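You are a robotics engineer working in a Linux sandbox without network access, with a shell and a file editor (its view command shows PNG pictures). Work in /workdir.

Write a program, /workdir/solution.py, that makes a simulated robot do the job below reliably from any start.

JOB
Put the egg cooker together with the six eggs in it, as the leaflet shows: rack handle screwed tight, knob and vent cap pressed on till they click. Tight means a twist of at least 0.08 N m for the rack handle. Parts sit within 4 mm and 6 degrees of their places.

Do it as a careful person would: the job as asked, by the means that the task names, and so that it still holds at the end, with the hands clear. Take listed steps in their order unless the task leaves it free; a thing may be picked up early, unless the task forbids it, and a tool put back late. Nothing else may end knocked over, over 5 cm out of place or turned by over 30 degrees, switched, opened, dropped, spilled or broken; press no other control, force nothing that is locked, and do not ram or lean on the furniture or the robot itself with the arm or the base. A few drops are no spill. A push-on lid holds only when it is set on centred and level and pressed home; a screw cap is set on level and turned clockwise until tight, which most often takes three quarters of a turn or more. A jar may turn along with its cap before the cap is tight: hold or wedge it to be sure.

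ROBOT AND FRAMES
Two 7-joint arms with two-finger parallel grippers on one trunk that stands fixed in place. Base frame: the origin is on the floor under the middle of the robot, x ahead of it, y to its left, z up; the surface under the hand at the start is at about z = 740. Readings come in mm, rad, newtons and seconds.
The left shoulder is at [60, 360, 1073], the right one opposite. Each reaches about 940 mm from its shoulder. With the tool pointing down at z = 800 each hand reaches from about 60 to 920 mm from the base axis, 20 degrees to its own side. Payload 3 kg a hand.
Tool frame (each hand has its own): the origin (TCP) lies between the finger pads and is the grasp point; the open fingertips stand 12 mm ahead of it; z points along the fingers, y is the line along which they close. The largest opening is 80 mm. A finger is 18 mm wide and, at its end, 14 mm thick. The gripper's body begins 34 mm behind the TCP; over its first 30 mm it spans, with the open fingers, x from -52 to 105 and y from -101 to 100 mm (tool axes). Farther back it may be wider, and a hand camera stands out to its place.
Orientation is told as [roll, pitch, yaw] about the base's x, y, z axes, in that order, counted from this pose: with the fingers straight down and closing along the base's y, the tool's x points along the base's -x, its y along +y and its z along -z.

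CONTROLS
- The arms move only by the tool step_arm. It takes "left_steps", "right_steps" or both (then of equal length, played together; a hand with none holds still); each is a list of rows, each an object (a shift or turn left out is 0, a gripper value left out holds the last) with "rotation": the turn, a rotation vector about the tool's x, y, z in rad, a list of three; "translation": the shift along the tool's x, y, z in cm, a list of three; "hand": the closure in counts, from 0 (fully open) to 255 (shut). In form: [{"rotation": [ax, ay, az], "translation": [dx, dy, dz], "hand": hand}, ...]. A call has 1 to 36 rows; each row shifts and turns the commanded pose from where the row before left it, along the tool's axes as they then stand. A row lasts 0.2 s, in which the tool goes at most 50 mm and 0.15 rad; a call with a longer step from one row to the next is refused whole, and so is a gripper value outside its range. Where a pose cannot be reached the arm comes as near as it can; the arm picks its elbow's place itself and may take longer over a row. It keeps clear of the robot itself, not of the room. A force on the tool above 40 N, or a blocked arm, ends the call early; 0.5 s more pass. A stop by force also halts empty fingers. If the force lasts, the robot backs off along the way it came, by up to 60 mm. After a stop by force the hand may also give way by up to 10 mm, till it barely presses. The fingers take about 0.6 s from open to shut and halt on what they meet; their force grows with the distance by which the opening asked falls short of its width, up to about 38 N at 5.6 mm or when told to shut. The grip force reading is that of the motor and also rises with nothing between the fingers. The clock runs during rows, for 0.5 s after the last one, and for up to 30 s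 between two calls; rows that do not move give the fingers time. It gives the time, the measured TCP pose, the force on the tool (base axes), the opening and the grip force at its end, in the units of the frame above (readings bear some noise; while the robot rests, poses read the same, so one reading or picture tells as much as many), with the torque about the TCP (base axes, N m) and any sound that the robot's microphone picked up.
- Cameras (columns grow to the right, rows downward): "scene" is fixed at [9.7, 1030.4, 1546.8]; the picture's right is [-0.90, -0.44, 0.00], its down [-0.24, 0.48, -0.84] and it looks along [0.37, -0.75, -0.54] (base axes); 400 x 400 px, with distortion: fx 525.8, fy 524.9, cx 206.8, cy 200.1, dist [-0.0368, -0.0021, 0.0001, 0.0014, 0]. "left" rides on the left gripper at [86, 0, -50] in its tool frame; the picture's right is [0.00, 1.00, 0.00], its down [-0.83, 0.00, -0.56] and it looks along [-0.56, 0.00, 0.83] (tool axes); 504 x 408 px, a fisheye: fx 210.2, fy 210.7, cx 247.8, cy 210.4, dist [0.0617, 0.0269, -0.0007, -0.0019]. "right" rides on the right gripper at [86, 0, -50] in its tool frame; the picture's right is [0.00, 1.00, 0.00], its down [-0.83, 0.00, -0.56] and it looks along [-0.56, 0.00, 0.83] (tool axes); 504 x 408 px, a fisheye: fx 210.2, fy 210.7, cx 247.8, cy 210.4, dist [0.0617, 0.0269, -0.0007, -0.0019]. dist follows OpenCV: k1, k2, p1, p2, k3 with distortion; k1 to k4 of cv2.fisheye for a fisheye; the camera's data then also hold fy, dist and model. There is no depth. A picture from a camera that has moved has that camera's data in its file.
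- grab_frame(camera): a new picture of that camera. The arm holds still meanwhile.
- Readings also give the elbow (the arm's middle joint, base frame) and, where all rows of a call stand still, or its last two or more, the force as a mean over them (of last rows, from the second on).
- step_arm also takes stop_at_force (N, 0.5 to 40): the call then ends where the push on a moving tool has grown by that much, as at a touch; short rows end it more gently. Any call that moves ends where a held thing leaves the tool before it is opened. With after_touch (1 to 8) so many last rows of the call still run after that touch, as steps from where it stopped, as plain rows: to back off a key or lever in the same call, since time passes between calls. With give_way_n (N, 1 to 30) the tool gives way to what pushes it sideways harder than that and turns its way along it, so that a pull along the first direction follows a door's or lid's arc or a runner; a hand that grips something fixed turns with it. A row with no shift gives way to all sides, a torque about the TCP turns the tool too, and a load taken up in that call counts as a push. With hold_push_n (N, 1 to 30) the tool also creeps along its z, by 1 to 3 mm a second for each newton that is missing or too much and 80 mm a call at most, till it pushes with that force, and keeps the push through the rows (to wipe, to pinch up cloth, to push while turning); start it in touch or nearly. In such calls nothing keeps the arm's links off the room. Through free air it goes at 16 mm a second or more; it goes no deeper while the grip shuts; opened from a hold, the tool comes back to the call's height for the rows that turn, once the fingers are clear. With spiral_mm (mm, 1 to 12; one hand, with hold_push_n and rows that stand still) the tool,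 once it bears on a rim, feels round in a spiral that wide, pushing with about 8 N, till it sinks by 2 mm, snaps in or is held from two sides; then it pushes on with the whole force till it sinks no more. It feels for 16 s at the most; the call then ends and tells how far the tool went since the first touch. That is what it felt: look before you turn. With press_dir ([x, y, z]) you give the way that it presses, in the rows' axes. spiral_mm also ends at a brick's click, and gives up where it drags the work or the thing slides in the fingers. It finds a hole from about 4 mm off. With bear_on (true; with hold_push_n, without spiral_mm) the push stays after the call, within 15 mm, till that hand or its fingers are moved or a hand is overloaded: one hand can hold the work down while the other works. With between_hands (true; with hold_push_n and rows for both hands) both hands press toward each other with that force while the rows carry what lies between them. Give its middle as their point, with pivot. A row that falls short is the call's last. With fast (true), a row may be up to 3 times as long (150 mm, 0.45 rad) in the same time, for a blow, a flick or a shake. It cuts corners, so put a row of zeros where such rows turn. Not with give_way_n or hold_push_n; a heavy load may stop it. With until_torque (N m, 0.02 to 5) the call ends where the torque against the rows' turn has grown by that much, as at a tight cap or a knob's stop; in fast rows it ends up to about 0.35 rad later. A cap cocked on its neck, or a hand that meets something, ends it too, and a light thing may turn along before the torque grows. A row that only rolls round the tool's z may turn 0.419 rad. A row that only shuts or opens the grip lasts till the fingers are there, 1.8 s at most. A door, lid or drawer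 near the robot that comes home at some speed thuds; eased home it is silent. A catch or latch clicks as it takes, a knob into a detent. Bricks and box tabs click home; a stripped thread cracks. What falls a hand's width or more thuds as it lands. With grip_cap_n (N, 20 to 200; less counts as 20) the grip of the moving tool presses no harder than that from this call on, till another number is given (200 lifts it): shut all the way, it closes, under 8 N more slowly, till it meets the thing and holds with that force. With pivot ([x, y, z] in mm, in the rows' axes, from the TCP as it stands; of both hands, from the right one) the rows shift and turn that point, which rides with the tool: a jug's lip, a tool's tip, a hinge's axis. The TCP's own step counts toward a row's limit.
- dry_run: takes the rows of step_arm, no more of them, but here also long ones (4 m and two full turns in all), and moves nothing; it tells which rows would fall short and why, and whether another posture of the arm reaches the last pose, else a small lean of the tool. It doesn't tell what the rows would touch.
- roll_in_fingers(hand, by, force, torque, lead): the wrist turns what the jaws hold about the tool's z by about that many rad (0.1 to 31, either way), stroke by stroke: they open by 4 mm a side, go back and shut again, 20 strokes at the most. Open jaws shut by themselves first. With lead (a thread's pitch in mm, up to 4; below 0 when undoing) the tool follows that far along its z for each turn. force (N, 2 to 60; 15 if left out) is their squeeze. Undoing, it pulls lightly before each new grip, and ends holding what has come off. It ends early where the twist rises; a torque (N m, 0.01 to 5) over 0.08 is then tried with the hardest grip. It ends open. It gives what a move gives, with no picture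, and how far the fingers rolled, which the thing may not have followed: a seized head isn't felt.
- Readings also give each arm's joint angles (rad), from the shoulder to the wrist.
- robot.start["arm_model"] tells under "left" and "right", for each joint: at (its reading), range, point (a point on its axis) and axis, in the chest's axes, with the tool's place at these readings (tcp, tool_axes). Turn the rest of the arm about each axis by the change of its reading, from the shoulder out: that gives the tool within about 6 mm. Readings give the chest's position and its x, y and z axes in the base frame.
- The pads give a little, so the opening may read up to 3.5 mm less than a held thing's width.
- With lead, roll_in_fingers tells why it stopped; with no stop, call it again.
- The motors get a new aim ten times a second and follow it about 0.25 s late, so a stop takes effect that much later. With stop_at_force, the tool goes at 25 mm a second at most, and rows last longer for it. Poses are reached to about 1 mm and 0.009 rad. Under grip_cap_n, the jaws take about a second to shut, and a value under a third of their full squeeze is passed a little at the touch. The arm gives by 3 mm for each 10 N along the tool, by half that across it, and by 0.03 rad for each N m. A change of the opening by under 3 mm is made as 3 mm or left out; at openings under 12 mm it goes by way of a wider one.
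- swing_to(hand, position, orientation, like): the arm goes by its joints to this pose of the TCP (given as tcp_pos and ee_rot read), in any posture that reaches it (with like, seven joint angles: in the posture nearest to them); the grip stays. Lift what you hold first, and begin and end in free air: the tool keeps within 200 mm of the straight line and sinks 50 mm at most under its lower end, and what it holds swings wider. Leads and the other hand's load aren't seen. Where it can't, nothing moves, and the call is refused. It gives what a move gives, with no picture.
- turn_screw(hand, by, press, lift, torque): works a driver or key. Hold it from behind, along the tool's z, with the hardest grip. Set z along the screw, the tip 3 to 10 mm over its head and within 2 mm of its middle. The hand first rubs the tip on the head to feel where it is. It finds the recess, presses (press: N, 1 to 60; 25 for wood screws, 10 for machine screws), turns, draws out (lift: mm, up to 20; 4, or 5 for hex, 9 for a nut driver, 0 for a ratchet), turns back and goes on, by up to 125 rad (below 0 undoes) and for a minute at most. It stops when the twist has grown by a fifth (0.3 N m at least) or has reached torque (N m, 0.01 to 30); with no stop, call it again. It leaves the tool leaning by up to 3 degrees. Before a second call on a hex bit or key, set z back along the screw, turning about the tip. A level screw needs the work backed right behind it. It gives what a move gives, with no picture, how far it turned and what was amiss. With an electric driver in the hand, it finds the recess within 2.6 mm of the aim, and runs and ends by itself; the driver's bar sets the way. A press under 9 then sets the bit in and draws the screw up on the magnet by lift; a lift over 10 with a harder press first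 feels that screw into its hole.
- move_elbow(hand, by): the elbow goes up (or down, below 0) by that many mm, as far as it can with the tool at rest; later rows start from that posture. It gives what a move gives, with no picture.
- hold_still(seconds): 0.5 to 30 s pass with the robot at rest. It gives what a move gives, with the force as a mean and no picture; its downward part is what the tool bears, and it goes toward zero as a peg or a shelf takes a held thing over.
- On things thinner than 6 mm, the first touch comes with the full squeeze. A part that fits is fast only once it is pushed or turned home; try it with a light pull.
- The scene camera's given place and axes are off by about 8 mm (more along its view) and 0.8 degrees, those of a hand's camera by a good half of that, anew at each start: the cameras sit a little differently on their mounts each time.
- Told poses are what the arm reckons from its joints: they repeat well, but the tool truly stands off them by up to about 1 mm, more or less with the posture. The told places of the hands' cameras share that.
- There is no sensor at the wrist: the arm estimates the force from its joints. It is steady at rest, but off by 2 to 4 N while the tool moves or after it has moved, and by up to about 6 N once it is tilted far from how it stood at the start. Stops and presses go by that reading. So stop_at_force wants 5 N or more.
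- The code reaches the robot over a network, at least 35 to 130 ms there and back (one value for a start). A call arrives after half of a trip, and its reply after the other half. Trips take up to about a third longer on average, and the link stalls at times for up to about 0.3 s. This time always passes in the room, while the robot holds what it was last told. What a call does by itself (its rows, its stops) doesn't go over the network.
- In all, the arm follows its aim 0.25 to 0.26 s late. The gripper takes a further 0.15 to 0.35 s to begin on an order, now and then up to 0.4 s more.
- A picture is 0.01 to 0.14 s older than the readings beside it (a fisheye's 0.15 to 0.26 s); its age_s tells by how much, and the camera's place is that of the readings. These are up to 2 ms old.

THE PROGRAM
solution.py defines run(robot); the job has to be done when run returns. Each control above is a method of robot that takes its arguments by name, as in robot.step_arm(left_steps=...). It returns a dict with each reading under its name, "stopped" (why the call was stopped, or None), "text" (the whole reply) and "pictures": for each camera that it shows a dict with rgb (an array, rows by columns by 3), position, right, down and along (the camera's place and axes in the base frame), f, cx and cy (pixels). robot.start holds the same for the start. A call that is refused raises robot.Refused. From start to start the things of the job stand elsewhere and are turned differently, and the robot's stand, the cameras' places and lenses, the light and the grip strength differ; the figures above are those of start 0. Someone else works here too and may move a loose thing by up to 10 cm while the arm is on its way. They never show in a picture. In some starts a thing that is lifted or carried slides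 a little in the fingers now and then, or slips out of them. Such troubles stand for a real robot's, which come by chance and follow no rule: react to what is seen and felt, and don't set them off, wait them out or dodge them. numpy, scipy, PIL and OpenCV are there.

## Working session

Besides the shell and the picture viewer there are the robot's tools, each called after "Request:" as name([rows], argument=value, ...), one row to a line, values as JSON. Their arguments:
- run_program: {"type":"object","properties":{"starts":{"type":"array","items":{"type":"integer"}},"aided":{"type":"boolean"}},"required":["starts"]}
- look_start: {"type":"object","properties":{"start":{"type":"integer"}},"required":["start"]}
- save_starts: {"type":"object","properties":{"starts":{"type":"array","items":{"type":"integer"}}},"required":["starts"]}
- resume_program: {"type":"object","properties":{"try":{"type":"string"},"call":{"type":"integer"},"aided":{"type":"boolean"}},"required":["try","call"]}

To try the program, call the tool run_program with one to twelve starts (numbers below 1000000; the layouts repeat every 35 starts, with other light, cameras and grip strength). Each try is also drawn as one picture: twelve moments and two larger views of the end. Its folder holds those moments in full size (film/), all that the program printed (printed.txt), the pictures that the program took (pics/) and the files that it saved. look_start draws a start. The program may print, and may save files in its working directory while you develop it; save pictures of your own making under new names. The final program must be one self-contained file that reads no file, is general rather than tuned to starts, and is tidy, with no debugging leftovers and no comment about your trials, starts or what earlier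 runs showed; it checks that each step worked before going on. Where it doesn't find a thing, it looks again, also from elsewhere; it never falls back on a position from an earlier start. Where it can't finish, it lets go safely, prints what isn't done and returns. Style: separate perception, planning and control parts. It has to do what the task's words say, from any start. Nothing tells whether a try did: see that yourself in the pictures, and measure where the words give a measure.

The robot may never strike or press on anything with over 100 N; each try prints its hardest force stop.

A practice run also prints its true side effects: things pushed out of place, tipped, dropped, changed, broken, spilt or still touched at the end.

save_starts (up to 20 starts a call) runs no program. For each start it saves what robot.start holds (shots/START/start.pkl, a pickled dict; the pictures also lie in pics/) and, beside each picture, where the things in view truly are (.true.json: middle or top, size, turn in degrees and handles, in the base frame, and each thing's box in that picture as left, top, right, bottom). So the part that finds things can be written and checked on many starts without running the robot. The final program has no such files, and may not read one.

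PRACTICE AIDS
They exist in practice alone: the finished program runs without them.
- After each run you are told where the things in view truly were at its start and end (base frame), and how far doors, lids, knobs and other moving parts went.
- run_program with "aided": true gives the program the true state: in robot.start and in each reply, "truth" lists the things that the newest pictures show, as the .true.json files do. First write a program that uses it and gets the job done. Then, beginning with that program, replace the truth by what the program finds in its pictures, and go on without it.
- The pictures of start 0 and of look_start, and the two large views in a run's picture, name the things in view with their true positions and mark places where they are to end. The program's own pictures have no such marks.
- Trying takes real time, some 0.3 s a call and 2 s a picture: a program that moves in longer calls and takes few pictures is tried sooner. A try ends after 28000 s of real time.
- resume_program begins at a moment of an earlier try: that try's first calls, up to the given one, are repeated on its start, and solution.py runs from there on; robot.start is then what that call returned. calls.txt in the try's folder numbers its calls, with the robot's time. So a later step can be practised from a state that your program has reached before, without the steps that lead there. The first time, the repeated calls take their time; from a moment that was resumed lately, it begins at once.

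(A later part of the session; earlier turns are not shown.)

```bash
cd /workdir; cat src/a_head.py src/b_geom.py src/c_parts.py
```

```text
"""Assembles the egg cooker as its leaflet shows.

Order of work: beaker and timer knob, rack, rack handle, six eggs, upper tier,
four poaching cups, lid, vent cap.  Lengths are in mm, angles in rad.

The file has five parts: geometry (poses and shapes), perception (finding parts
in the hand cameras' pictures), planning (reach and clearance), control (moving
one arm) and the job itself.
"""
import copy
import itertools
import math

import cv2
import numpy as np
from scipy import ndimage
from scipy.spatial.transform import Rotation


# =============================================================================
# Geometry
# =============================================================================

UP = np.array([0.0, 0.0, 1.0])
TABLE = 740.0


def unit(v):
    v = np.asarray(v, float)
    return v / (np.linalg.norm(v, axis=-1, keepdims=True) + 1e-12)


def turn(vector):
    """Rotation matrix of a rotation vector."""
    return cv2.Rodrigues(np.asarray(vector, float))[0]


def turn_vector(matrix):
    return Rotation.from_matrix(matrix).as_rotvec()


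def about_z(angle):
    return turn(UP * angle)


def swing_between(a, b):
    """The smallest rotation that takes direction a to direction b."""
    normal = np.cross(a, b)
    size = np.linalg.norm(normal)
    if size < 1e-9:
        normal = np.cross(a, [1.0, 0.0, 0.0] if abs(a[0]) < 0.9 else [0.0, 1.0, 0.0])
    return turn(unit(normal) * math.atan2(size, np.dot(a, b)))


def wrap(angle, period=2 * math.pi):
    return (angle + period / 2) % period - period / 2


class Pose:
    """A place and a rotation; a @ b chains two poses."""

    def __init__(self, p=(0.0, 0.0, 0.0), R=None):
        self.p = np.array(p, float)
        self.R = np.eye(3) if R is None else np.array(R, float)

    @staticmethod
    def flat(x, y, z, yaw=0.0):
        return Pose([x, y, z], about_z(yaw))

    def __matmul__(self, other):
        return Pose(self.p + self.R @ other.p, self.R @ other.R)

    def inverse(self):
        return Pose(-self.R.T @ self.p, self.R.T)

    def to_world(self, points):
        return np.asarray(points, float) @ self.R.T + self.p

    def to_local(self, points):
        return (np.asarray(points, float) - self.p) @ self.R

    def shifted(self, offset):
        return Pose(self.p + offset, self.R)

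    def raised(self, height):
        return self.shifted(UP * height)

    def turned(self, matrix, pivot):
        return Pose(pivot + matrix @ (self.p - pivot), matrix @ self.R)

    def angle_to(self, other):
        return np.linalg.norm(turn_vector(other.R @ self.R.T))

    @property
    def axis(self):
        return self.R[:, 2]

    @property
    def tilt(self):
        return math.acos(np.clip(self.R[2, 2], -1, 1))

    @property
    def yaw(self):
        return math.atan2(self.R[1, 0] - self.R[0, 1], self.R[0, 0] + self.R[1, 1])


# Colour cues, as weights on the logarithms of red, green and blue.  An edge's
# cue says in which way its inner side differs from its outer side.
ANY = np.zeros(3)
BRIGHT = np.array([1.0, 1.0, 1.0]) / 3
TEAL = np.array([-1.0, 0.7, 0.3])
RED = np.array([1.0, -1.0, 0.0])
PALE = np.array([-1.0, 0.0, 1.0])


class Loop:
    """A level edge with the form of a rounded rectangle or a circle."""

    def __init__(self, half, corner, z, cue, at=(0.0, 0.0), keep=None, spacing=4.0):
        hx, hy = (half, half) if np.isscalar(half) else half
        points, normals = [], []
        arc_count = max(4, round(corner * math.pi / 2 / spacing))
        for quarter, (sx, sy) in enumerate(((1, 1), (-1, 1), (-1, -1), (1, -1))):
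            angles = (quarter + (np.arange(arc_count) + 0.5) / arc_count) * math.pi / 2
            out = np.stack([np.cos(angles), np.sin(angles)], 1)
            centre = np.array([sx * (hx - corner), sy * (hy - corner)])
            points.append(centre + corner * out)
            normals.append(out)
            following = centre * ((-1, 1) if quarter % 2 == 0 else (1, -1))
            count = round(np.linalg.norm(following - centre) / spacing)
            side = np.array([-math.sin(quarter * math.pi / 2), math.cos(quarter * math.pi / 2)])
            shares = (np.arange(count)[:, None] + 0.5) / max(count, 1)
            points.append(centre + shares * (following - centre) + corner * side)
            normals.append(np.tile(side, (count, 1)))
        points, normals = np.concatenate(points) + at, np.concatenate(normals)
        if keep:
            normals, points = normals[keep(points)], points[keep(points)]
        self.points = np.column_stack([points, np.full(len(points), z)])
        self.normals = np.column_stack([normals, np.zeros(len(points))])
        self.tangents = np.cross(UP, self.normals)
        self.z, self.cue = z, cue


class Line:
    """A straight edge that shows from any side."""

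    def __init__(self, start, end, outward, cue):
        self.points = np.linspace(start, end, 5)
        self.tangents, self.normals = (np.tile(unit(v), (5, 1)) for v in (np.subtract(end, start), outward))
        self.z, self.cue = -math.inf, cue


def circle(radius, z, cue, at=(0.0, 0.0)):
    return Loop(radius, radius, z, cue, at, spacing=3.0)


class Prism:
    """An upright solid on a rounded rectangle."""

    def __init__(self, half, corner, z0, z1, at=(0.0, 0.0)):
        self.half, self.corner, self.at = np.broadcast_to(half, 2), corner, np.array(at)
        self.z0, self.z1 = z0, z1

    def distance(self, points):
        q = np.abs(points[..., :2] - self.at) - self.half + self.corner
        side = (np.hypot(np.maximum(q[..., 0], 0), np.maximum(q[..., 1], 0))
                + np.minimum(q.max(-1), 0) - self.corner)
        end = np.maximum(self.z0 - points[..., 2], points[..., 2] - self.z1)
        return np.hypot(np.maximum(side, 0), np.maximum(end, 0)) + np.minimum(np.maximum(side, end), 0)

    def surface(self, spacing):
        """Points that cover the solid's skin."""
        levels = np.linspace(self.z0, self.z1, math.ceil((self.z1 - self.z0) / spacing) + 1)
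        grids = [np.linspace(-h, h, math.ceil(2 * h / spacing) + 1) for h in self.half]
        x, y = (g.ravel() for g in np.meshgrid(*grids))
        rim = (np.abs(x) == self.half[0]) | (np.abs(y) == self.half[1])
        flat = np.column_stack([x, y])
        core = np.clip(flat, self.corner - self.half, self.half - self.corner)
        reach = np.linalg.norm(flat - core, axis=1, keepdims=True)
        flat = core + unit(flat - core) * np.minimum(reach, self.corner) + self.at
        layers = [flat if z in (self.z0, self.z1) else flat[rim] for z in levels]
        return np.concatenate([np.column_stack([f, np.full(len(f), z)]) for f, z in zip(layers, levels)])


class Lathe:
    """A solid of revolution, from (radius, height) pairs that go upward."""

    def __init__(self, profile, cue=None, at=(0.0, 0.0)):
        self.profile = np.array([(0, profile[0][1]), *profile, (0, profile[-1][1])], float)
        self.cue, self.at = cue, np.array([*at, 0.0])
        self.steps = np.diff(self.profile, axis=0)
        self.faces = unit(self.steps[:, ::-1] * (1, -1))
        self.z0, self.z1 = self.profile[0, 1], self.profile[-1, 1]

    def radius_at(self, z):
        return np.interp(z, self.profile[1:-1, 1], self.profile[1:-1, 0], left=0, right=0)

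    def distance(self, points):
        r = np.hypot(points[..., 0] - self.at[0], points[..., 1] - self.at[1])
        z = points[..., 2]
        nearest = np.full(r.shape, np.inf)
        for (r0, z0), (dr, dz) in zip(self.profile, self.steps):
            share = np.clip(((r - r0) * dr + (z - z0) * dz) / (dr * dr + dz * dz), 0, 1)
            nearest = np.minimum(nearest, (r - r0 - share * dr) ** 2 + (z - z0 - share * dz) ** 2)
        return np.sqrt(nearest) * np.where(r < self.radius_at(z), -1, 1)

    def _along_profile(self, spacing):
        """Points on the profile and the profile's normals there."""
        counts = np.maximum(1, np.round(np.linalg.norm(self.steps, axis=1) / spacing)).astype(int)
        index = np.repeat(np.arange(len(counts)), counts)
        shares = np.concatenate([(np.arange(n) + 0.5) / n for n in counts])
        return self.profile[index] + shares[:, None] * self.steps[index], self.faces[index]

    def surface(self, spacing):
        rings = np.concatenate([self._along_profile(spacing)[0], self.profile])
        angles = [np.linspace(0, 2 * math.pi, math.ceil(2 * math.pi * r / spacing) + 1, endpoint=False)
                  for r, _ in rings]
        return self.at + np.concatenate([np.column_stack([r * np.cos(a), r * np.sin(a), np.full(len(a), z)])
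                                         for (r, z), a in zip(rings, angles)])

    def outline(self, eye):
        """Points of the outline as seen from eye, with their outward normals."""
        eye = eye - self.at
        reach, bearing = math.hypot(eye[0], eye[1]) + 1e-6, math.atan2(eye[1], eye[0])
        rz, normal = self._along_profile(2.5)
        cosine = (rz[:, 0] - normal[:, 1] * (eye[2] - rz[:, 1]) / np.maximum(normal[:, 0], 1e-6)) / reach
        seen = np.abs(cosine) < 0.98
        angles = bearing + np.concatenate([np.arccos(cosine[seen]), -np.arccos(cosine[seen])])
        rz, normal = np.tile(rz[seen], (2, 1)), np.tile(normal[seen], (2, 1))

        def revolve(pairs, angles):
            return np.column_stack([pairs[:, 0] * np.cos(angles), pairs[:, 0] * np.sin(angles), pairs[:, 1]])

        points, normals = [revolve(rz, angles)], [revolve(normal, angles)]
        for (r, z), below, above in zip(self.profile[1:-1], self.faces[:-1], self.faces[1:]):
            if below[0] * above[1] - below[1] * above[0] <= 0:
                continue
            angles = bearing + np.linspace(0, 2 * math.pi, max(12, round(2.5 * r)), endpoint=False)
            facing = [n[0] * (reach * np.cos(angles - bearing) - r) + n[1] * (eye[2] - z) for n in (below, above)]
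            edge = facing[0] * facing[1] < 0
            blend = np.abs(facing[1][edge, None]) * below + np.abs(facing[0][edge, None]) * above
            points.append(revolve(np.tile((r, z), (edge.sum(), 1)), angles[edge]))
            normals.append(revolve(unit(blend), angles[edge]))
        return np.concatenate(points) + self.at, np.concatenate(normals)


class Shape:
    """A part's solids, visible edges and colour; the origin is the middle of its foot."""

    def __init__(self, name, solids, loops=(), tint=(0, 0, 0), symmetry=0, tilts=(0,), fallen=(), decks=(), bulk=()):
        self.name, self.solids, self.loops = name, solids, loops
        self.tint = np.array(tint)  # its colour against the table top's, as View.tints counts it
        self.symmetry = symmetry  # smallest turn that leaves it alike; 0 for a round part
        self.tilts = np.radians(tilts)  # tilts of its axis at which it usually rests on the table
        self.all_tilts = np.radians([*tilts, *fallen])  # and those that it may take after a fall
        self.decks = decks  # heights at which other parts may come to lie on it
        self.skin = np.concatenate([s.surface(6.0) for s in solids])
        self.fine_skin = np.concatenate([s.surface(1.0) for s in (*solids, *bulk)]).astype(np.float32)
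        self.height = max(s.z1 for s in solids)
        self.middle = UP * self.height / 2
        self.radius = np.hypot(self.skin[:, 0], self.skin[:, 1]).max()
        self.reach = np.linalg.norm(self.skin - self.middle, axis=1).max()

    def distance(self, points):
        return np.min([s.distance(points) for s in self.solids], axis=0)

    def resting(self, tilt):
        """Its pose at that tilt, counted from the point of the table under its middle."""
        R = turn([0, tilt, 0])
        return Pose(-R @ self.middle - UP * ((self.skin - self.middle) @ R[2]).min(), R)

    def settled(self, pose, floor=TABLE):
        """The pose in which it comes to rest on a floor when it is let go at a pose."""
        tilt = min(self.all_tilts, key=lambda tilt: abs(tilt - pose.tilt))
        axis = about_z(math.atan2(pose.axis[1], pose.axis[0])) @ turn([0, tilt, 0]) @ UP
        pose = pose.turned(swing_between(pose.axis, axis), pose.to_world(self.middle))
        return pose.raised(floor - pose.to_world(self.skin)[:, 2].min())

    def alike_near(self, goal, pose):
        """The goal, turned about its axis as near to the pose as leaves the shape looking the same."""
        yaw = (goal.inverse() @ pose).yaw
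        return goal @ Pose(R=about_z(yaw - wrap(yaw, self.symmetry) if self.symmetry else yaw))

    def edges(self, eye):
        """Edge points, their tangents, outward normals and cues, as seen from eye."""
        parts = [(loop.points, loop.tangents, loop.normals, loop.cue) for loop in self.loops if eye[2] > loop.z]
        for solid in self.solids:
            if isinstance(solid, Lathe) and solid.cue is not None:
                points, normals = solid.outline(eye)
                parts.append((points, unit(np.cross(normals, eye - points)), normals, solid.cue))
        if not parts:
            return (np.zeros((0, 3)),) * 4
        cues = np.concatenate([np.tile(part[3], (len(part[0]), 1)) for part in parts])
        return (*(np.concatenate([part[i] for part in parts]) for i in range(3)), cues)


class Part:
    """A shape at a pose in the base frame."""

    def __init__(self, shape, pose):
        self.shape, self.pose = shape, pose
        self.on = None  # the part that carries it, once it is in its seat

    @property
    def middle(self):
        return self.pose.to_world(self.shape.middle)

    @property
    def skin(self):
        return self.pose.to_world(self.shape.skin)

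    @property
    def floor(self):
        """The height of its lowest point."""
        return self.skin[:, 2].min()

    def distance(self, points):
        """Distance of points from the part; only a lower bound for far points."""
        result = np.linalg.norm(points - self.middle, axis=-1) - self.shape.reach
        near = result < 30
        if near.any():
            result[near] = self.shape.distance(self.pose.to_local(points[near]))
        return result

# -----------------------------------------------------------------------------
# The cooker's parts and the hand.  A part's y axis runs along its long side;
# the base's control panel lies on its -x side.
# -----------------------------------------------------------------------------

WELL, SHAFT = (-114.0, -40.0), (-111.0, 38.0)
EGG_HOLES = [(x, y) for y in (0, -60, 60) for x in (35, -35)]
EGG_ROCKS = 7.5  # an egg in its hole rocks about a point this far under its middle
CUP_HOLES = [(x, y) for x in (32.7, -32.7) for y in (-50, 50)]


def lip(z0, z1):
    """The low wall round the top of the base and of the tier."""
    return ([Prism((2, 82), 1, z0, z1, (x, 0)) for x in (-69, 69)]
            + [Prism((55, 2), 1, z0, z1, (0, y)) for y in (-96, 96)]
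            + [Prism(3, 3, z0, z1, (x, y)) for x in (-63, 63) for y in (-90, 90)])


def egg_profile():
    angles = np.linspace(0.15, math.pi - 0.15, 15)
    return list(zip(21.3 * np.sin(angles) * (1 + 0.04 * np.cos(angles)), 28 - 28.05 * np.cos(angles)))


BASE = Shape(
    "base",
    [Prism((77, 104), 31, 0, 40.5), Prism((40, 74.5), 12.5, 0, 28, (-102.3, 0)), *lip(40, 56),
     Prism((5, 75), 1, 40, 47.5, (-72, 0)), Lathe([(2.8, 28), (2.8, 39)], -BRIGHT, SHAFT)],
    [Loop((66.6, 93.5), 20, 56, -BRIGHT), Loop((66.6, 93.5), 20, 40.7, BRIGHT),
     Loop((76.6, 103.4), 31, 47.6, BRIGHT + PALE / 2, keep=lambda p: p[:, 0] > -60),
     Loop((40, 74.1), 12.5, 28, BRIGHT + PALE / 2, (-101.6, 0), keep=lambda p: p[:, 0] < -84),
     circle(16.5, 28, -BRIGHT, WELL)],
    tint=(-0.15, 0.29, 0.3), symmetry=2 * math.pi, decks=(14, 28, 40))
RACK = Shape(
    "rack",
    [Prism((65, 92), 18, 0, 15), Lathe([(7.8, 19), (7.8, 41)], -BRIGHT), Lathe([(3, 41), (3, 51)], -TEAL)],
    [Loop((64.7, 91.5), 18, 19.6, TEAL + BRIGHT), *(circle(18.5, 19.6, -BRIGHT, at) for at in EGG_HOLES),
     *(circle(16, 15, -TEAL, at) for at in EGG_HOLES)],
    tint=(-0.67, 0.29, -0.15), symmetry=math.pi, decks=(5, 12, 19), bulk=[Prism((65, 92), 18, 0, 19)])
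TIER = Shape(
    "upper tier",
    [Prism((75, 102), 28, 0, 88), *lip(88, 96), Lathe([(7.8, 88), (7.8, 118)], -BRIGHT)],
    [Loop((66.2, 93.1), 20, 96, -BRIGHT), Loop((74.5, 101.4), 28, 88, BRIGHT),
     *(circle(24.9, 88, -BRIGHT, at) for at in CUP_HOLES)],
    tint=(-0.14, 0.2, 0.15), symmetry=math.pi, decks=(74, 88))
LID = Shape(
    "lid",
    [Prism((75, 102), 28, 0, 20), Prism((69, 96), 22, 20, 34), Prism((61.5, 88.7), 14.5, 34, 46),
     Lathe([(15.8, 46.4), (12.8, 50), (11.8, 50.5), (11.8, 70.3), (5.8, 70.3), (5.8, 77)], -BRIGHT)],
    [Loop((61.1, 88.1), 14.5, 47.2, BRIGHT), Loop((74.6, 101.5), 28, 18, PALE / 2 + TEAL / 2)],
    tint=(-0.2, 0.27, 0.05), symmetry=math.pi, decks=(46,))
CUP = Shape("poaching cup", [Lathe([(19.3, 0), (21.5, 13.5), (27.5, 13.5), (28.3, 32)], RED)],
            [circle(25.8, 32, -BRIGHT)], tint=(0.39, -0.38, -0.6), fallen=(58.7, 87.5, 180))
KNOB = Shape("timer knob", [Lathe([(14.5, 0), (13, 18)], -BRIGHT)], tint=(-0.15, 0.19, -0.75), fallen=(94.8,))
CAP = Shape("vent cap", [Lathe([(11.8, 0), (11.8, 12.4), (9.8, 14.7)], RED)], tint=(0.67, 0.13, -0.37), fallen=(90,))
BEAKER = Shape("water beaker", [Lathe([(12.6, 0), (17, 66)], ANY)],
               [circle(14.6, 66, -BRIGHT), circle(17.2, 66, BRIGHT)], tint=(-0.08, 0.14, -0.3), fallen=(86.2,))
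EGG = Shape("egg", [Lathe(egg_profile(), ANY)], tint=(0.02, -0.04, -0.1), tilts=(0, 87))
HANDLE = Shape("rack handle", [Lathe([(7.9, 0), (6.8, 26.8), (13.7, 31.6), (13.7, 41.6), (12, 44)], ANY)],
               [circle(11.9, 44, BRIGHT)], tint=(-0.68, 0.23, -0.35), tilts=(0, 79), fallen=(180,))
LEAFLET = Shape("leaflet", [Prism((153, 210), 1, 0, 2)],
                [Loop((148.5, 210), 1, 2, BRIGHT + PALE, (-4.5, 0), keep=lambda p: p[:, 0] > 85, spacing=6)],
                tint=(-0.16, 0.23, 0.25), symmetry=2 * math.pi, tilts=(60,))

# The hand in the tool's axes.
CAMERA = np.array([86.0, 0.0, -50.0])
PALM = Prism((19, 101), 6, -60, -34)
HAND_BODY = [PALM, Prism((26, 102), 8, -106, -60), Prism((17, 18), 1, -80, -42, (-37, 0)),
             Prism((16, 18), 1, -82, -47, (89, 0)), Prism((26, 8), 1, -96, -68, (50, 0))]
# The edges of the dark pads of the fully open fingers, as the hand's camera sees them.
PADS = Shape("pads", [PALM], [Line(*np.multiply(line, (1, side, 1)), -BRIGHT) for side in (-1, 1) for line in (
    ((9, 41, 9), (9, 47, 9), (0, 0, 1)), ((9, 49, 7), (9, 49, -4), (0, 1, 0)),
    ((7, 49, -5.3), (-5, 49, -5.3), (0, 0, -1)), ((-9.5, 41, -5.3), (-9.5, 47, -5.3), (-1, 0, 0)))])


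def finger_solids(opening):
    sections = (((9, 7), 7, -8, 12), ((9.5, 7), 12, -19, -8), ((10.5, 10), 16, -34, -19))
    return [Prism(half, 1, z0, z1, (0, side * (opening / 2 + out)))
            for side in (-1, 1) for half, out, z0, z1 in sections]
```

```bash
cd /workdir; cat src/f_plan.py
```

```text
class Terrain:
    """A map of how high things stand on the table: what is over the map can be reached from above."""

    CELL, CORNER, SIZE = 1.5, np.array([60.0, -750.0]), (800, 1000)
    MARGINS = (0, 1.5, 3, 4.5, 6, 9, 12, 18)
    CLUTTER_HEIGHT = 20.0

    def __init__(self, parts, clutter=None, widest=18):
        heights = np.full(self.SIZE, -1e3, np.float32)
        if clutter is not None:
            heights[clutter] = TABLE + self.CLUTTER_HEIGHT
        for part in parts:
            skin = part.pose.to_world(part.shape.fine_skin)
            np.maximum.at(heights.ravel(), self.cell_of(skin), skin[:, 2].astype(np.float32))
        self.heights, self.grown = heights, {}
        for margin in (m for m in self.MARGINS if m <= widest):
            disc = cv2.getStructuringElement(cv2.MORPH_ELLIPSE, (2 * round(margin / self.CELL) + 1,) * 2)
            self.grown[margin] = np.maximum(cv2.dilate(heights, disc) + margin / 2, TABLE + 2).ravel()

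    @classmethod
    def cell_of(cls, points):
        rows, columns = (np.clip(((points[..., k] - cls.CORNER[k]) / cls.CELL + 0.5).astype(int), 0, cls.SIZE[k] - 1)
                         for k in (0, 1))
        return rows * cls.SIZE[1] + columns

    @classmethod
    def distances(cls, free):
        """For each cell, how far it is to the nearest cell that isn't free."""
        return cv2.distanceTransform(free.astype(np.uint8), cv2.DIST_L2, 5).ravel() * cls.CELL

    def clearance(self, points):
        """For each set of points, the widest margin that it keeps from everything; -1 if it touches."""
        cells, result = self.cell_of(points), np.full(len(points), -1.0)
        left = np.arange(len(points))
        for margin, heights in self.grown.items():
            left = left[(points[left, :, 2] >= heights[cells[left]]).all(1)]
            result[left] = margin
        return result

    def lack(self, points, margin=18):
        """By how much the points have to be raised to keep the margin."""
        return (self.grown[margin][self.cell_of(points)] - points[..., 2]).max()


BODY_SKIN = np.concatenate([solid.surface(8.0) for solid in HAND_BODY])
WRIST_SKIN = Lathe([(150, -270), (150, -200), (60, -160), (60, -106)]).surface(25.0)
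BALL_SKIN = unit(Lathe([(4, -9), (8, -6), (10, 0)]).surface(2.5) - 0.5 * UP)


def hand_skin(opening):
    return np.concatenate([BODY_SKIN, *(solid.surface(4.0) for solid in finger_solids(opening))])


class Grip:
    """How a shape is taken: across its axis at one of the heights, or by its two ends."""

    def __init__(self, heights, depths, width, force=200, by_ends=False):
        self.heights, self.width, self.force, self.by_ends = heights, width, force, by_ends
        self.depths = depths  # how far ahead of the tool's centre the pads may meet it
        self.wide = width + 11  # the opening for taking it
        self.loose = self.wide if by_ends else width + 6  # and for letting it go

    def families(self, shape):
        """Poses of the hand in the part's frame, with their firmness, in groups that are alike for the part."""
        if self.by_ends:
            leans = [turn([side * roll, 0, 0]) for side in (-1, 1) for roll in np.radians((80, 85, 90, 95, 100))]
        else:
            leans = [turn([0, lean, 0]) for lean in np.radians(range(-20, 21, 10) if shape.symmetry
                                                               else range(-150, 151, 10))]
        yaws = np.radians(np.arange(0, 360, 10))
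        for lean, height, depth in itertools.product(leans, self.heights, self.depths):
            firmness = -0.15 * (depth + abs(height - self.heights[0])) - 4 * self.by_ends
            for family in yaws[::3, None] if shape.symmetry else [yaws]:
                yield firmness, [Pose(UP * height, about_z(yaw) @ lean @ FINGERS_DOWN) @ Pose(-UP * depth)
                                 for yaw in family]


GRIPS = {
    KNOB: Grip((9, 12), (3, 6, 8), 29),
    BEAKER: Grip((56, 60), (0, 5), 34, force=20),
    RACK: Grip((31,), (3, 6), 15.6),
    HANDLE: Grip((37,), (0, 3, 6, 8), 27.4),
    EGG: Grip((27,), (0, 3, 6), 42.6, force=20),
    TIER: Grip((106,), (0, 4), 15.6),
    CUP: Grip((25, 28, 19), (4, 7, 9), 56, force=20),
    LID: Grip((61,), (2, 5), 23.6),
    CAP: Grip((7, 9.5), (5, 8), 23.4),
}
END_GRIPS = {HANDLE: Grip((22,), (3, 6), 44.5, by_ends=True), EGG: Grip((28,), (0, 4), 56, force=20, by_ends=True)}


class Stop:
    """A pose of the hand at a part, and what speaks for it."""

    def __init__(self, hand, part_pose, grip, clearance, in_sight=True):
        self.hand, self.part_pose, self.grip, self.clearance = hand, part_pose, grip, clearance
        lean = math.acos(np.clip(-hand.axis[2], -1, 1))
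        self.merit = 10 * (1 - math.exp(-clearance / 4)) - 3 * lean - 6 * abs(hand.R[2, 1]) + 4 * in_sight

    @property
    def grasp(self):
        """The hand's pose in the part's frame."""
        return self.part_pose.inverse() @ self.hand


class Move:
    """A plan for taking a part and setting it down."""

    def __init__(self, part, arm, pick, place, merit):
        self.part, self.arm, self.pick, self.place, self.merit = part, arm, pick, place, merit
        self.clearance = min(pick.clearance, place.clearance)
        self.seat = None  # none where the part is only moved on the table


class Planner:
    """Chooses the arm and the hand's poses for taking a part and for setting it down.

    Where a method takes arms, they come as a map from each arm to a bonus for using it.
    """

    def __init__(self, part, others, clutter):
        self.part = part
        self.terrain = Terrain(others, clutter)
        self._own = {}

    def stops(self, grasps, poses, grip, taking):
        """Those of the grasps, each of the part at the pose beside it, in which the hand touches nothing."""
        opening, most_lean = (grip.wide, math.radians(55)) if taking else (grip.loose, math.radians(95))
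        hands = ((pose @ grasp, pose) for grasp, pose in zip(grasps, poses))
        usable = [(hand, pose) for hand, pose in hands
                  if -hand.axis[2] > math.cos(most_lean) and abs(hand.R[2, 1]) < 0.45]
        if not usable:
            return []
        skin = hand_skin(opening)
        points = np.array([hand.to_world(skin) for hand, _ in usable], np.float32)
        return [Stop(hand, pose, grip, clearance, self._in_sight(hand, pose))
                for (hand, pose), clearance, cloud in zip(usable, self.terrain.clearance(points), points)
                if clearance > 0 and self._passes_part(cloud, pose)]

    def _in_sight(self, hand, pose):
        """Whether the camera of the hand, a little over its stop, has a free view of the part at the pose."""
        middle = pose.to_world(self.part.shape.middle)
        ray = unit(hand.raised(35).to_world(CAMERA) - middle)
        line = middle + (self.part.shape.radius + np.arange(0, 60, 6))[:, None] * ray
        return ray[2] > 0.2 and self.terrain.lack(line, 0) < -5

    def _passes_part(self, points, pose):
        """Whether the points can come straight down to where they are, past the part at the pose."""
        heading = pose.yaw if self.part.shape.symmetry else math.atan2(pose.axis[1], pose.axis[0])
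        centred = Pose([600, 0, TABLE + 100]) @ Pose.flat(*pose.p, heading).inverse()
        key = tuple(np.round(centred.R @ pose.axis * 40))
        if key not in self._own:
            self._own[key] = Terrain([Part(self.part.shape, centred @ pose)], widest=1.5)
        return self._own[key].lack(centred.to_world(points), 1.5) <= 0

    def best(self, kinematics, stops, near=None):
        """The best of the stops that the arm reaches without touching anything, and its merit."""
        def merit(stop):
            yaw = kinematics.split(stop.hand)[1]
            usual = kinematics.bearing(stop.hand.p) if near is None else kinematics.split(near)[1]
            reach = np.linalg.norm((stop.hand.p - kinematics.shoulder)[:2])
            return stop.merit - 0.4 * abs(yaw - usual) - (max(0, abs(reach - 530) - 100) / 120) ** 2

        for value, stop in sorted(((merit(stop), stop) for stop in stops), key=lambda pair: -pair[0]):
            joints = kinematics.reach(stop.hand)
            if joints is not None and kinematics.solve(stop.hand.raised(70), joints) is not None:
                centres, radii = kinematics.balls(joints)
                if self.terrain.lack(centres[:, None] + radii[:, None, None] * BALL_SKIN, 6) <= 0:
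                    return value, stop
        return -math.inf, None

    def picks(self, grips):
        """Groups of stops that take the part, each with its firmness."""
        for grip in grips:
            for firmness, grasps in grip.families(self.part.shape):
                stops = self.stops(grasps, itertools.repeat(self.part.pose), grip, taking=True)
                if stops:
                    yield firmness, stops

    def places(self, grasp, grip, goal):
        """Stops that set the part down at the goal, turned in any way that leaves it looking the same."""
        turns = np.arange(0, 2 * math.pi - 1e-6, self.part.shape.symmetry or math.pi / 18)
        return self.stops(itertools.repeat(grasp), [goal @ Pose(R=about_z(a)) for a in turns], grip, taking=False)

    def transfer(self, arms, goal):
        """The best move that takes the part to the goal, or None."""
        options = []
        for firmness, picks in self.picks([GRIPS[self.part.shape]]):
            places = self.places(picks[0].grasp, picks[0].grip, goal)
            if places:
                bound = firmness + max(s.merit for s in picks) + max(s.merit for s in places)
                options.append((bound, firmness, picks, places))
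        best = None
        for bound, firmness, picks, places in sorted(options, key=lambda option: -option[0]):
            for arm, bonus in arms.items():
                if best is None or bound + bonus > best.merit:
                    first, pick = self.best(arm.kinematics, picks)
                    second, place = self.best(arm.kinematics, places, pick.hand) if pick else (first, None)
                    merit = firmness + bonus + first + second
                    if place and (best is None or merit > best.merit):
                        best = Move(self.part, arm, pick, place, merit)
        return best

    def any_picks(self, arms):
        """For each arm that can take the part in some way, the merit of its best way, the arm and the stop."""
        picks = []
        for firmness, stops in self.picks(grips[self.part.shape] for grips in (GRIPS, END_GRIPS)
                                          if self.part.shape in grips):
            for stop in stops:
                stop.merit += firmness
            picks += stops
        bests = [(*self.best(arm.kinematics, picks), arm) for arm in arms]
        return sorted(((value + arms[arm], arm, stop) for value, stop, arm in bests if stop), key=lambda b: -b[0])

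    def open_spots(self, pose, table, away_from=None, count=6):
        """Open places of the table for the part at a pose on it, the best first: for each, its poses there."""
        part = Part(self.part.shape, pose)
        footprint = part.skin[::1 + len(part.shape.skin) // 500] - part.middle
        inland, bare, low = (Terrain.distances(free) for free in
                             (table, self.terrain.heights < TABLE, self.terrain.heights < TABLE + 25))
        spots = np.mgrid[280:780:15, -450:451:15, 0:1].reshape(3, -1).T
        effort = (np.linalg.norm((spots - part.middle)[:, :2], axis=1) / 25
                  + np.maximum(np.linalg.norm(np.abs(spots) - (0, 200, 0), axis=1) - 620, 0) / 2)
        turns = [about_z(yaw) for yaw in np.radians(range(0, 360, 30))]
        merits = []
        for R in turns:
            points = spots[:, None] + footprint @ R.T
            cells = Terrain.cell_of(points)
            merit = np.minimum(low[cells].min(1), 100) - effort
            if away_from is not None:
                merit += 2 * np.minimum(np.linalg.norm((points - away_from.middle)[..., :2], axis=2).min(1), 130)
            merits.append(np.where((inland[cells].min(1) > 15) & (bare[cells].min(1) > 12), merit, -np.inf))
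        merits, best = np.array(merits), np.max(merits, 0)
        for _ in range(count):
            index = np.argmax(best)
            if best[index] > -np.inf:
                yield [part.pose.turned(R, part.middle).shifted((spots[index] - part.middle) * (1, 1, 0))
                       for R, merit in zip(turns, merits[:, index]) if merit > best[index] - 15]
            best[np.linalg.norm(spots - spots[index], axis=1) < 70] = -np.inf

    def shifts(self, arms, table, away_from=None):
        """Moves that take the part, as it lies, to open places of the table, the best first."""
        picks = self.any_picks(arms)
        for poses in self.open_spots(self.part.shape.settled(self.part.pose), table, away_from) if picks else ():
            for first, arm, pick in picks:
                places = self.stops(itertools.repeat(pick.grasp), poses, pick.grip, taking=False)
                second, place = self.best(arm.kinematics, places, pick.hand)
                if place and place.clearance >= 4.5:
                    yield Move(self.part, arm, pick, place, first + second)
                    break

    def turn_overs(self, arms, table):
        """Moves that stand a lying part up on the table, or lay one that is upside down on its side.

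        A squat part may be let go a little short of that, as it tips the rest of the way by itself.
        """
        shape = self.part.shape
        tilt = 0 if self.part.pose.tilt < 2.4 else min(shape.all_tilts, key=lambda tilt: abs(tilt - math.pi / 2))
        for short, drop in itertools.product((0, 0.2, 0.4) if shape.height < 2 * shape.radius else (0,), (0, 8)):
            pose = Pose.flat(*self.part.middle[:2], TABLE + drop) @ shape.resting(tilt + short)
            for poses in self.open_spots(pose, table, count=2):
                yield from filter(None, (self.transfer(arms, pose) for pose in poses[::3 if tilt + short else 12]))


def route(kinematics, start, end, skin, terrain, low):
    """Poses that lead from above start to above end, over everything on the way; skin rides with the tool.

    A low route rises only where it has to, so that a part that slips doesn't fall far.
    """
    index = np.arange(2 * kinematics.steps_between(start, end, 30, arc=True) + 1)
    poses = kinematics.between(start, end, index / index[-1], arc=True)
    clouds = [pose.to_world(skin) - UP * pose.p[2] for pose in poses]
    levels = 12 + np.array([max(terrain.lack(cloud), TABLE + Terrain.CLUTTER_HEIGHT - cloud[:, 2].min())
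                            for cloud in clouds])
    levels = (levels - low * 10 * np.maximum(np.abs(index[:, None] - index) - 2, 0)).max(1)
    way = [pose.raised(level - pose.p[2]) for pose, level in zip(poses, levels)]
    way[0], way[-1] = (max(pair, key=lambda pose: pose.p[2]) for pair in ((way[0], start), (way[-1], end)))
    return way[::2] if low else [way[0], way[-1]]
```

```bash
cd /workdir; cat src/f_plan2.py src/g_ctl.py src/e_kin.py
```

```text
class Seat:
    """Where a part belongs: on the part of which other seat, and at which point of it."""

    def __init__(self, shape, on=None, point=(0, 0, 0), entry=0, press=0):
        self.shape, self.on, self.local = shape, on, Pose(point)
        self.entry = entry  # height over the seat at which the part meets the rim or the pin
        self.press = press  # force that makes it click home
        self.part = None
        self.done = False  # the part is in it, and fast if it has to be

    @property
    def goal(self):
        return (self.on.part.pose if self.on.part else self.on.goal) @ self.local

    @property
    def fastens(self):
        return self.press > 0 or self.shape is HANDLE

    def holds(self, part):
        """Whether the part, as it was measured, sits right; one that is still to be made fast stands higher."""
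        right = Part(self.shape, self.shape.alike_near(self.goal, part.pose))
        tolerance = 4 + self.fastens * self.entry / 2
        return np.linalg.norm(part.middle - right.middle) < tolerance and part.pose.angle_to(right.pose) < 0.11


def leaflet_steps():
    """The seats in the leaflet's order."""
    base = Seat(BASE)
    rack, tier = Seat(RACK, base, (0, 0, 40), 16), Seat(TIER, base, (0, 0, 47.8), 9)
    lid = Seat(LID, tier, (0, 0, 87.7), 8)
    return [base, Seat(KNOB, base, (*SHAFT, 29.5), 10, press=24), Seat(BEAKER, base, (*WELL, 14), 14),
            rack, Seat(HANDLE, rack, (0, 0, 41), 11), *(Seat(EGG, rack, (*hole, 5), 6) for hole in EGG_HOLES),
            tier, *(Seat(CUP, tier, (*hole, 74), 13) for hole in CUP_HOLES),
            lid, Seat(CAP, lid, (0, 0, 70.5), 7, press=24)]


class Strategy:
    """Chooses what to move next: the part whose turn it is, or first one that has to make room."""

    ROOMY, CRAMPED = 3.0, 1.5  # clearances of the hand that are wanted, and that will do

    def __init__(self, scene, seats):
        self.scene, self.seats = scene, seats
        self.within_reach = []  # loose parts that the growing cooker won't wall in
        self.shifted = []

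    def next_move(self, arms):
        """The next move, or None if there is no way."""
        for shape in dict.fromkeys(seat.shape for seat in self.seats if not seat.part):
            move = self._toward(arms, shape)
            if move and not move.seat:
                self.shifted.append(move.part)
            # Nothing is built on the knob or the beaker: one that can't be got at yet may wait.
            if move or shape not in (KNOB, BEAKER) or shape in self.scene.missing():
                return move
        return None

    def _toward(self, arms, shape):
        """A move that brings a part of the shape into its seat, or nearer to that."""
        seats = [seat for seat in self.seats if seat.shape is shape and not seat.part]
        parts = [part for part in self.scene.loose() if part.shape is shape]
        move = self._take_down(arms, seats) or self._rescue(arms, shape)
        if move:
            return move
        move = self._direct(arms, parts, seats, self.scene.clutter)
        if move is None or move.clearance < self.ROOMY:
            needs = (self.ROOMY,) if move else (self.ROOMY, self.CRAMPED)
            ways = (self._make_room(arms, part, seats[0].goal, need) or self._turn_over(arms, part, need)
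                    for need in needs for part in parts)
            move = next(filter(None, ways), None) or move
        into_the_open = (shift for part in parts if part.pose.tilt > 0.5 for shift in self._shifts(arms, part))
        return move or self._direct(arms, parts, seats, None) or next(into_the_open, None)

    def _planner(self, part, others=None):
        return Planner(part, self.scene.others(part) if others is None else others, self.scene.clutter)

    def _direct(self, arms, parts, seats, clutter):
        """The best move of one of the parts into one of the seats; what lies on its side goes first."""
        planners = [Planner(part, self.scene.others(part), clutter) for part in parts]
        moves = []
        for seat in seats:
            for move in filter(None, (planner.transfer(arms, seat.goal) for planner in planners)):
                move.seat = seat
                moves.append(move)
            if any(move.clearance >= self.ROOMY for move in moves):
                break
        return max(moves, default=None,
                   key=lambda move: (move.clearance >= self.ROOMY, move.part.pose.tilt > 0.5, move.merit))

    def _shifts(self, arms, part, away_from=None):
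        if self.shifted.count(part) >= 2:
            return ()
        return self._planner(part).shifts(arms, self.scene.table, away_from)

    def _take_down(self, arms, seats):
        """A move of a loose part that lies on another one: into a seat if its turn has come, else to the table."""
        for part in self.scene.loose():
            if part.floor > TABLE + 10:
                move = self._direct(arms, [part], seats, None) if part.shape is seats[0].shape else None
                move = move or next(iter(self._shifts(arms, part)), None)
                if move:
                    return move
        return None

    def _turn_over(self, arms, part, need):
        if part.pose.tilt < 0.5 or self.shifted.count(part) >= 3:
            return None
        moves = self._planner(part).turn_overs(arms, self.scene.table)
        return next((move for move in moves if move.clearance >= need), None)

    def _make_room(self, arms, part, goal, need):
        """A shift of the part, or of a neighbour, after which it can go to the goal with the needed clearance."""
        def clears(mover, pose):
            """Whether it can with the mover at the pose, or gone if that is None."""
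            moved = [Part(mover.shape, pose)] if pose else []
            subject, extra = (moved[0], []) if mover is part else (part, moved)
            move = self._planner(subject, self.scene.others(part, mover) + extra).transfer(arms, goal)
            return move is not None and move.clearance >= need

        neighbours = [other for other in self.scene.loose() if other is not part
                      and np.linalg.norm((other.middle - part.middle)[:2]) < 130 + other.shape.radius]
        neighbours.sort(key=lambda other: (other.shape is EGG, np.linalg.norm(other.middle - part.middle)))
        for mover in [part, *neighbours]:
            if mover is part or clears(mover, None):
                for move in self._shifts(arms, mover, None if mover is part else part):
                    if move.clearance >= need and clears(mover, move.place.part_pose):
                        return move
        return None

    def _rescue(self, arms, due):
        """A shift of a part that would be walled in by the time its turn comes."""
        for part in self.scene.loose():
            if part in self.within_reach or part.shape.symmetry or part.shape is due:
                continue
            last = max(i for i, seat in enumerate(self.seats) if seat.shape is part.shape)
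            coming = [Part(seat.shape, seat.goal) for seat in self.seats[:last] if not seat.part]
            gone = [other for other in self.scene.loose() if any(other.shape is new.shape for new in coming)]
            world = self.scene.others(part, *gone) + coming

            def room(pose):
                picks = self._planner(Part(part.shape, pose), world).any_picks(arms)
                return max((pick.clearance for _, _, pick in picks), default=0)

            left = room(part.pose)
            if left >= self.ROOMY:
                self.within_reach.append(part)
                continue
            for move in self._shifts(arms, part):
                if move.clearance > left and room(move.place.part_pose) >= self.ROOMY:
                    return move
        return None


# =============================================================================
# Control
# =============================================================================

class Trouble(Exception):
    """A step went otherwise than planned; the job looks again and tries anew."""


class Arm:
    """Moves one arm and keeps its newest readings."""

    FULL_OPENING = 80.2

    def __init__(self, robot, side):
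        self.robot, self.side = robot, side
        self.kinematics = Kinematics(side, robot.start)
        self.mount = Mount()
        self.reply = robot.start
        self.rest = Pose([400, 520 * self.kinematics.sign, TABLE + 340], FINGERS_DOWN)

    def _reading(self, name):
        return self.reply[f"{self.side}_{name}"]

    @property
    def pose(self):
        return Pose(self._reading("tcp_pos"),
                    Rotation.from_euler("xyz", self._reading("ee_rot")).as_matrix() @ FINGERS_DOWN)

    @property
    def opening(self):
        return self._reading("width")

    @property
    def joints(self):
        return np.array(self._reading("joint angles"))

    def call(self, control, **arguments):
        try:
            self.reply = getattr(self.robot, control)(**arguments)
        except self.robot.Refused as refusal:
            raise Trouble(f"the {self.side} arm refused a move: {refusal}") from refusal
        return self.reply

    def play(self, rows, **options):
        """Runs rows of step_arm; tells why they were stopped, or None."""
        for first in range(0, len(rows), 36):
            stopped = self.call("step_arm", **{f"{self.side}_steps": rows[first:first + 36]}, **options)["stopped"]
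            if stopped:
                return stopped
        return None

    def rows(self, start, end, stride, arc=False):
        """Rows that lead from one pose to another, with at most stride mm in each."""
        count = self.kinematics.steps_between(start, end, stride, arc)
        poses = [start] + self.kinematics.between(start, end, np.arange(1, count + 1) / count, arc)
        steps = [a.inverse() @ b for a, b in zip(poses, poses[1:])]
        return [{"translation": (step.p / 10).tolist(), "rotation": turn_vector(step.R).tolist()} for step in steps]

    def miss(self, pose):
        return np.linalg.norm(self.pose.p - pose.p)

    def height_over(self, pose):
        return self.pose.p[2] - pose.p[2]

    def counts(self, opening):
        return int(np.clip(round(255 * (1 - opening / self.FULL_OPENING)), 0, 255))

    def move(self, pose, stride=20, **options):
        """Goes straight to the pose and comes to rest; tells why it was stopped, or None."""
        return self.play(self.rows(self.pose, pose, stride) + [{}], **options)

    def hop(self, way, end, opening=None):
        """Goes up, along the way and down to the end; the fingers go to the opening as the way begins."""
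        rise = self.rows(self.pose, way[0], 25) + [{}] if self.miss(way[0]) > 1 else []
        across = [row for leg in zip(way, way[1:]) for row in self.rows(*leg, 48, arc=True)]
        if opening is not None:
            across[0]["hand"] = self.counts(opening)
        fall = [{}] + self.rows(way[-1], end, 25) if way[-1].p[2] - end.p[2] > 1 else []
        stopped = self.play(rise + across + fall + [{}])
        if not stopped and 2 < self.miss(end) < 15:
            stopped = self.move(end)
        if stopped or self.miss(end) > 5:
            raise Trouble(stopped or f"the {self.side} arm fell short")

    def feel_to(self, pose, stride, force):
        """Goes to the pose unless something is in the way; tells whether it got there."""
        for _ in range(3):
            before = self.pose
            if not self.move(pose, stride, stop_at_force=force):
                return True
            if self.miss(before) < 2:
                break
        return False

    def touch_down(self, pose):
        """Goes down slowly till it meets something, which it expects at the pose; tells how high over that it is."""
        for _ in range(2):
            self.move(pose.raised(-5), 1.5, stop_at_force=5)
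            if self.height_over(pose) < 2:
                break
        return self.height_over(pose)

    def press(self, force, spiral=None):
        """Pushes straight down, feeling round for a hole first if a spiral is given; tells whether it clicked."""
        options = {"spiral_mm": spiral} if spiral else {}
        self.play([{}] * 6, hold_push_n=force, press_dir=(self.pose.R.T @ -UP).tolist(), **options)
        return any(sound in str(self.reply.get("heard")) for sound in ("snap", "click"))

    def roll(self, angle, torque):
        """Screws what is between the fingers; tells how far they rolled and whether the torque was reached."""
        rolled = 0
        while rolled < abs(angle) - 1:
            reply = self.call("roll_in_fingers", hand=self.side, by=math.copysign(min(abs(angle) - rolled, 30), angle),
                              force=15, torque=torque, lead=math.copysign(1.0, angle))
            rolled += abs(reply["fingers rolled"])
            if reply["stopped"] or abs(reply["fingers rolled"]) < 1:
                break
        return rolled, "torque" in str(self.reply["stopped"])

    @property
    def twisted(self):
        """Whether the elbow has drifted far from where the planning takes it to be."""
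        return abs(self.joints[2]) > 1.0

    def untwist(self):
        """Swings the arm, at its place of rest, into the posture with the elbow up."""
        self.call("swing_to", hand=self.side, position=self.rest.p.tolist(), orientation=[0, 0, 0],
                  like=self.kinematics.solve(self.rest).tolist())

    def set_opening(self, opening, **options):
        self.play([{"hand": self.counts(opening)}], **options)

    def look(self):
        picture = self.robot.grab_frame(camera=self.side)["pictures"][self.side]
        return View(picture, self.pose, self.opening, self.mount)

# =============================================================================
# Planning
# =============================================================================

FINGERS_DOWN = np.diag([-1.0, 1.0, -1.0])


def hand_turn(yaw, pitch=0.0):
    """Tool axes for fingers that point down, lean by pitch about their closing line, and are turned by yaw."""
    return about_z(yaw) @ turn([0, pitch, 0]) @ FINGERS_DOWN


class Kinematics:
    """One arm's joints, from the model that the robot tells."""

    def __init__(self, side, start):
        model = start["arm_model"][side]
        chest = Pose(start["chest position"], np.array(start["chest axes"]).T)
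        self.sign = 1 if side == "left" else -1
        self.zero = np.array(model["at"])
        self.low, self.high = np.array(model["range"]).T
        self.points = chest.to_world(model["point"])
        self.axes = unit(np.array(model["axis"]) @ chest.R.T)
        self.tool = chest @ Pose(model["tcp"], np.array(model["tool_axes"]).T)
        self.shoulder = self.points[0]

    def forward(self, joints):
        """The tool's pose and each joint's point and axis."""
        chain, points, axes = Pose(), [], []
        for point, axis, angle in zip(self.points, self.axes, joints - self.zero):
            points.append(chain.to_world(point))
            axes.append(chain.R @ axis)
            rotation = turn(axis * angle)
            chain = chain @ Pose(point - rotation @ point, rotation)
        return chain @ self.tool, np.array(points), np.array(axes)

    def bearing(self, point):
        return math.atan2(point[1] - self.shoulder[1], point[0] - self.shoulder[0])

    def split(self, pose):
        """The tool's lean as a rotation vector, and its yaw as the wrist has to count it."""
        lean = swing_between(-UP, pose.axis)
        yaw = Pose(R=lean.T @ pose.R @ FINGERS_DOWN).yaw
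        middle = self.bearing(pose.p) - self.sign * math.pi / 4
        return turn_vector(lean), middle + wrap(yaw - middle)

    def between(self, start, end, shares, arc=False):
        """Poses on the way from start to end, straight or in an arc round the shoulder, as the wrist can turn."""
        (lean0, yaw0), (lean1, yaw1) = self.split(start), self.split(end)
        places = [start.p + s * (end.p - start.p) for s in shares]
        if arc:
            sweep = self.bearing(end.p) - self.bearing(start.p)
            first, last = start.p - self.shoulder, about_z(-sweep) @ (end.p - self.shoulder)
            places = [self.shoulder + about_z(s * sweep) @ (first + s * (last - first)) for s in shares]
        return [Pose(place, turn(lean0 + s * (lean1 - lean0)) @ hand_turn(yaw0 + s * (yaw1 - yaw0)))
                for place, s in zip(places, shares)]

    def steps_between(self, start, end, stride, arc=False):
        """How many steps the way takes, each at most stride mm long and turning the tool by at most 0.135 rad."""
        (lean0, yaw0), (lean1, yaw1) = self.split(start), self.split(end)
        way = [pose.p for pose in self.between(start, end, np.linspace(0, 1, 9), arc)]
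        length = 8 * np.linalg.norm(np.diff(way, axis=0), axis=1).max()
        return math.ceil(max(length / stride, math.hypot(np.linalg.norm(lean1 - lean0), yaw1 - yaw0) / 0.135, 1))

    def reach(self, pose):
        """Joint angles for a pose that the arm can come to from fingers down by leaning the hand, or None."""
        lean, yaw = self.split(pose)
        count = 1 + int(np.linalg.norm(lean) / 0.45) if np.linalg.norm(lean) > 0.9 else 1
        joints = None
        for step in self.between(Pose(pose.p, hand_turn(yaw)), pose, np.arange(1, count + 1) / count):
            before, joints = joints, self.solve(step, joints)
            if joints is None or before is not None and np.abs(joints - before).max() > 0.8:
                return None
        return joints

    def solve(self, pose, seed=None):
        """Joint angles with the elbow up that reach the pose well inside their ranges, or None."""
        if np.linalg.norm(pose.p - 207 * pose.axis - self.shoulder) > 800:
            return None
        if seed is None:
            bearing = self.bearing(pose.p - 207 * pose.axis)
            seed = [-self.sign * bearing, 0.3, 0, 2.0, 0, 0.85, self.sign * (self.split(pose)[1] - bearing)]
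        joints = np.array(seed, float)
        for _ in range(30):
            tool, points, axes = self.forward(joints)
            error = np.concatenate([(pose.p - tool.p) / 300, cv2.Rodrigues(pose.R @ tool.R.T)[0].ravel(),
                                    [-0.3 * joints[2]]])
            if np.linalg.norm(error[:6]) < 2e-3 and abs(joints[2]) < 0.05:
                inside = np.minimum(joints - self.low, self.high - joints)
                return joints if inside.min() > 0.1 and inside[6] > 0.25 and joints[3] > 0.68 else None
            slopes = np.vstack([np.cross(axes, tool.p - points).T / 300, axes.T, 0.3 * np.eye(7)[2]])
            step = np.linalg.solve(slopes.T @ slopes + 1e-3 * np.eye(7), slopes.T @ error)
            joints += step * min(1, 0.5 / np.abs(step).max())
        return None

    def balls(self, joints):
        """Centres and radii of balls that enclose the wrist and the forearm."""
        tool, points, axes = self.forward(joints)
        elbow, wrist = points[3], points[4]
        centres = [tool.p - 150 * tool.axis, tool.p - 207 * tool.axis, tool.p - 250 * tool.axis,
                   wrist - 45 * axes[5], wrist + 45 * axes[5]]
        centres += [wrist + s * (elbow - wrist) for s in (0.2, 0.4, 0.6, 0.8, 1.0)]
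        return np.array(centres), np.array([58, 58, 55, 68, 68, 85, 80, 80, 80, 85])
```

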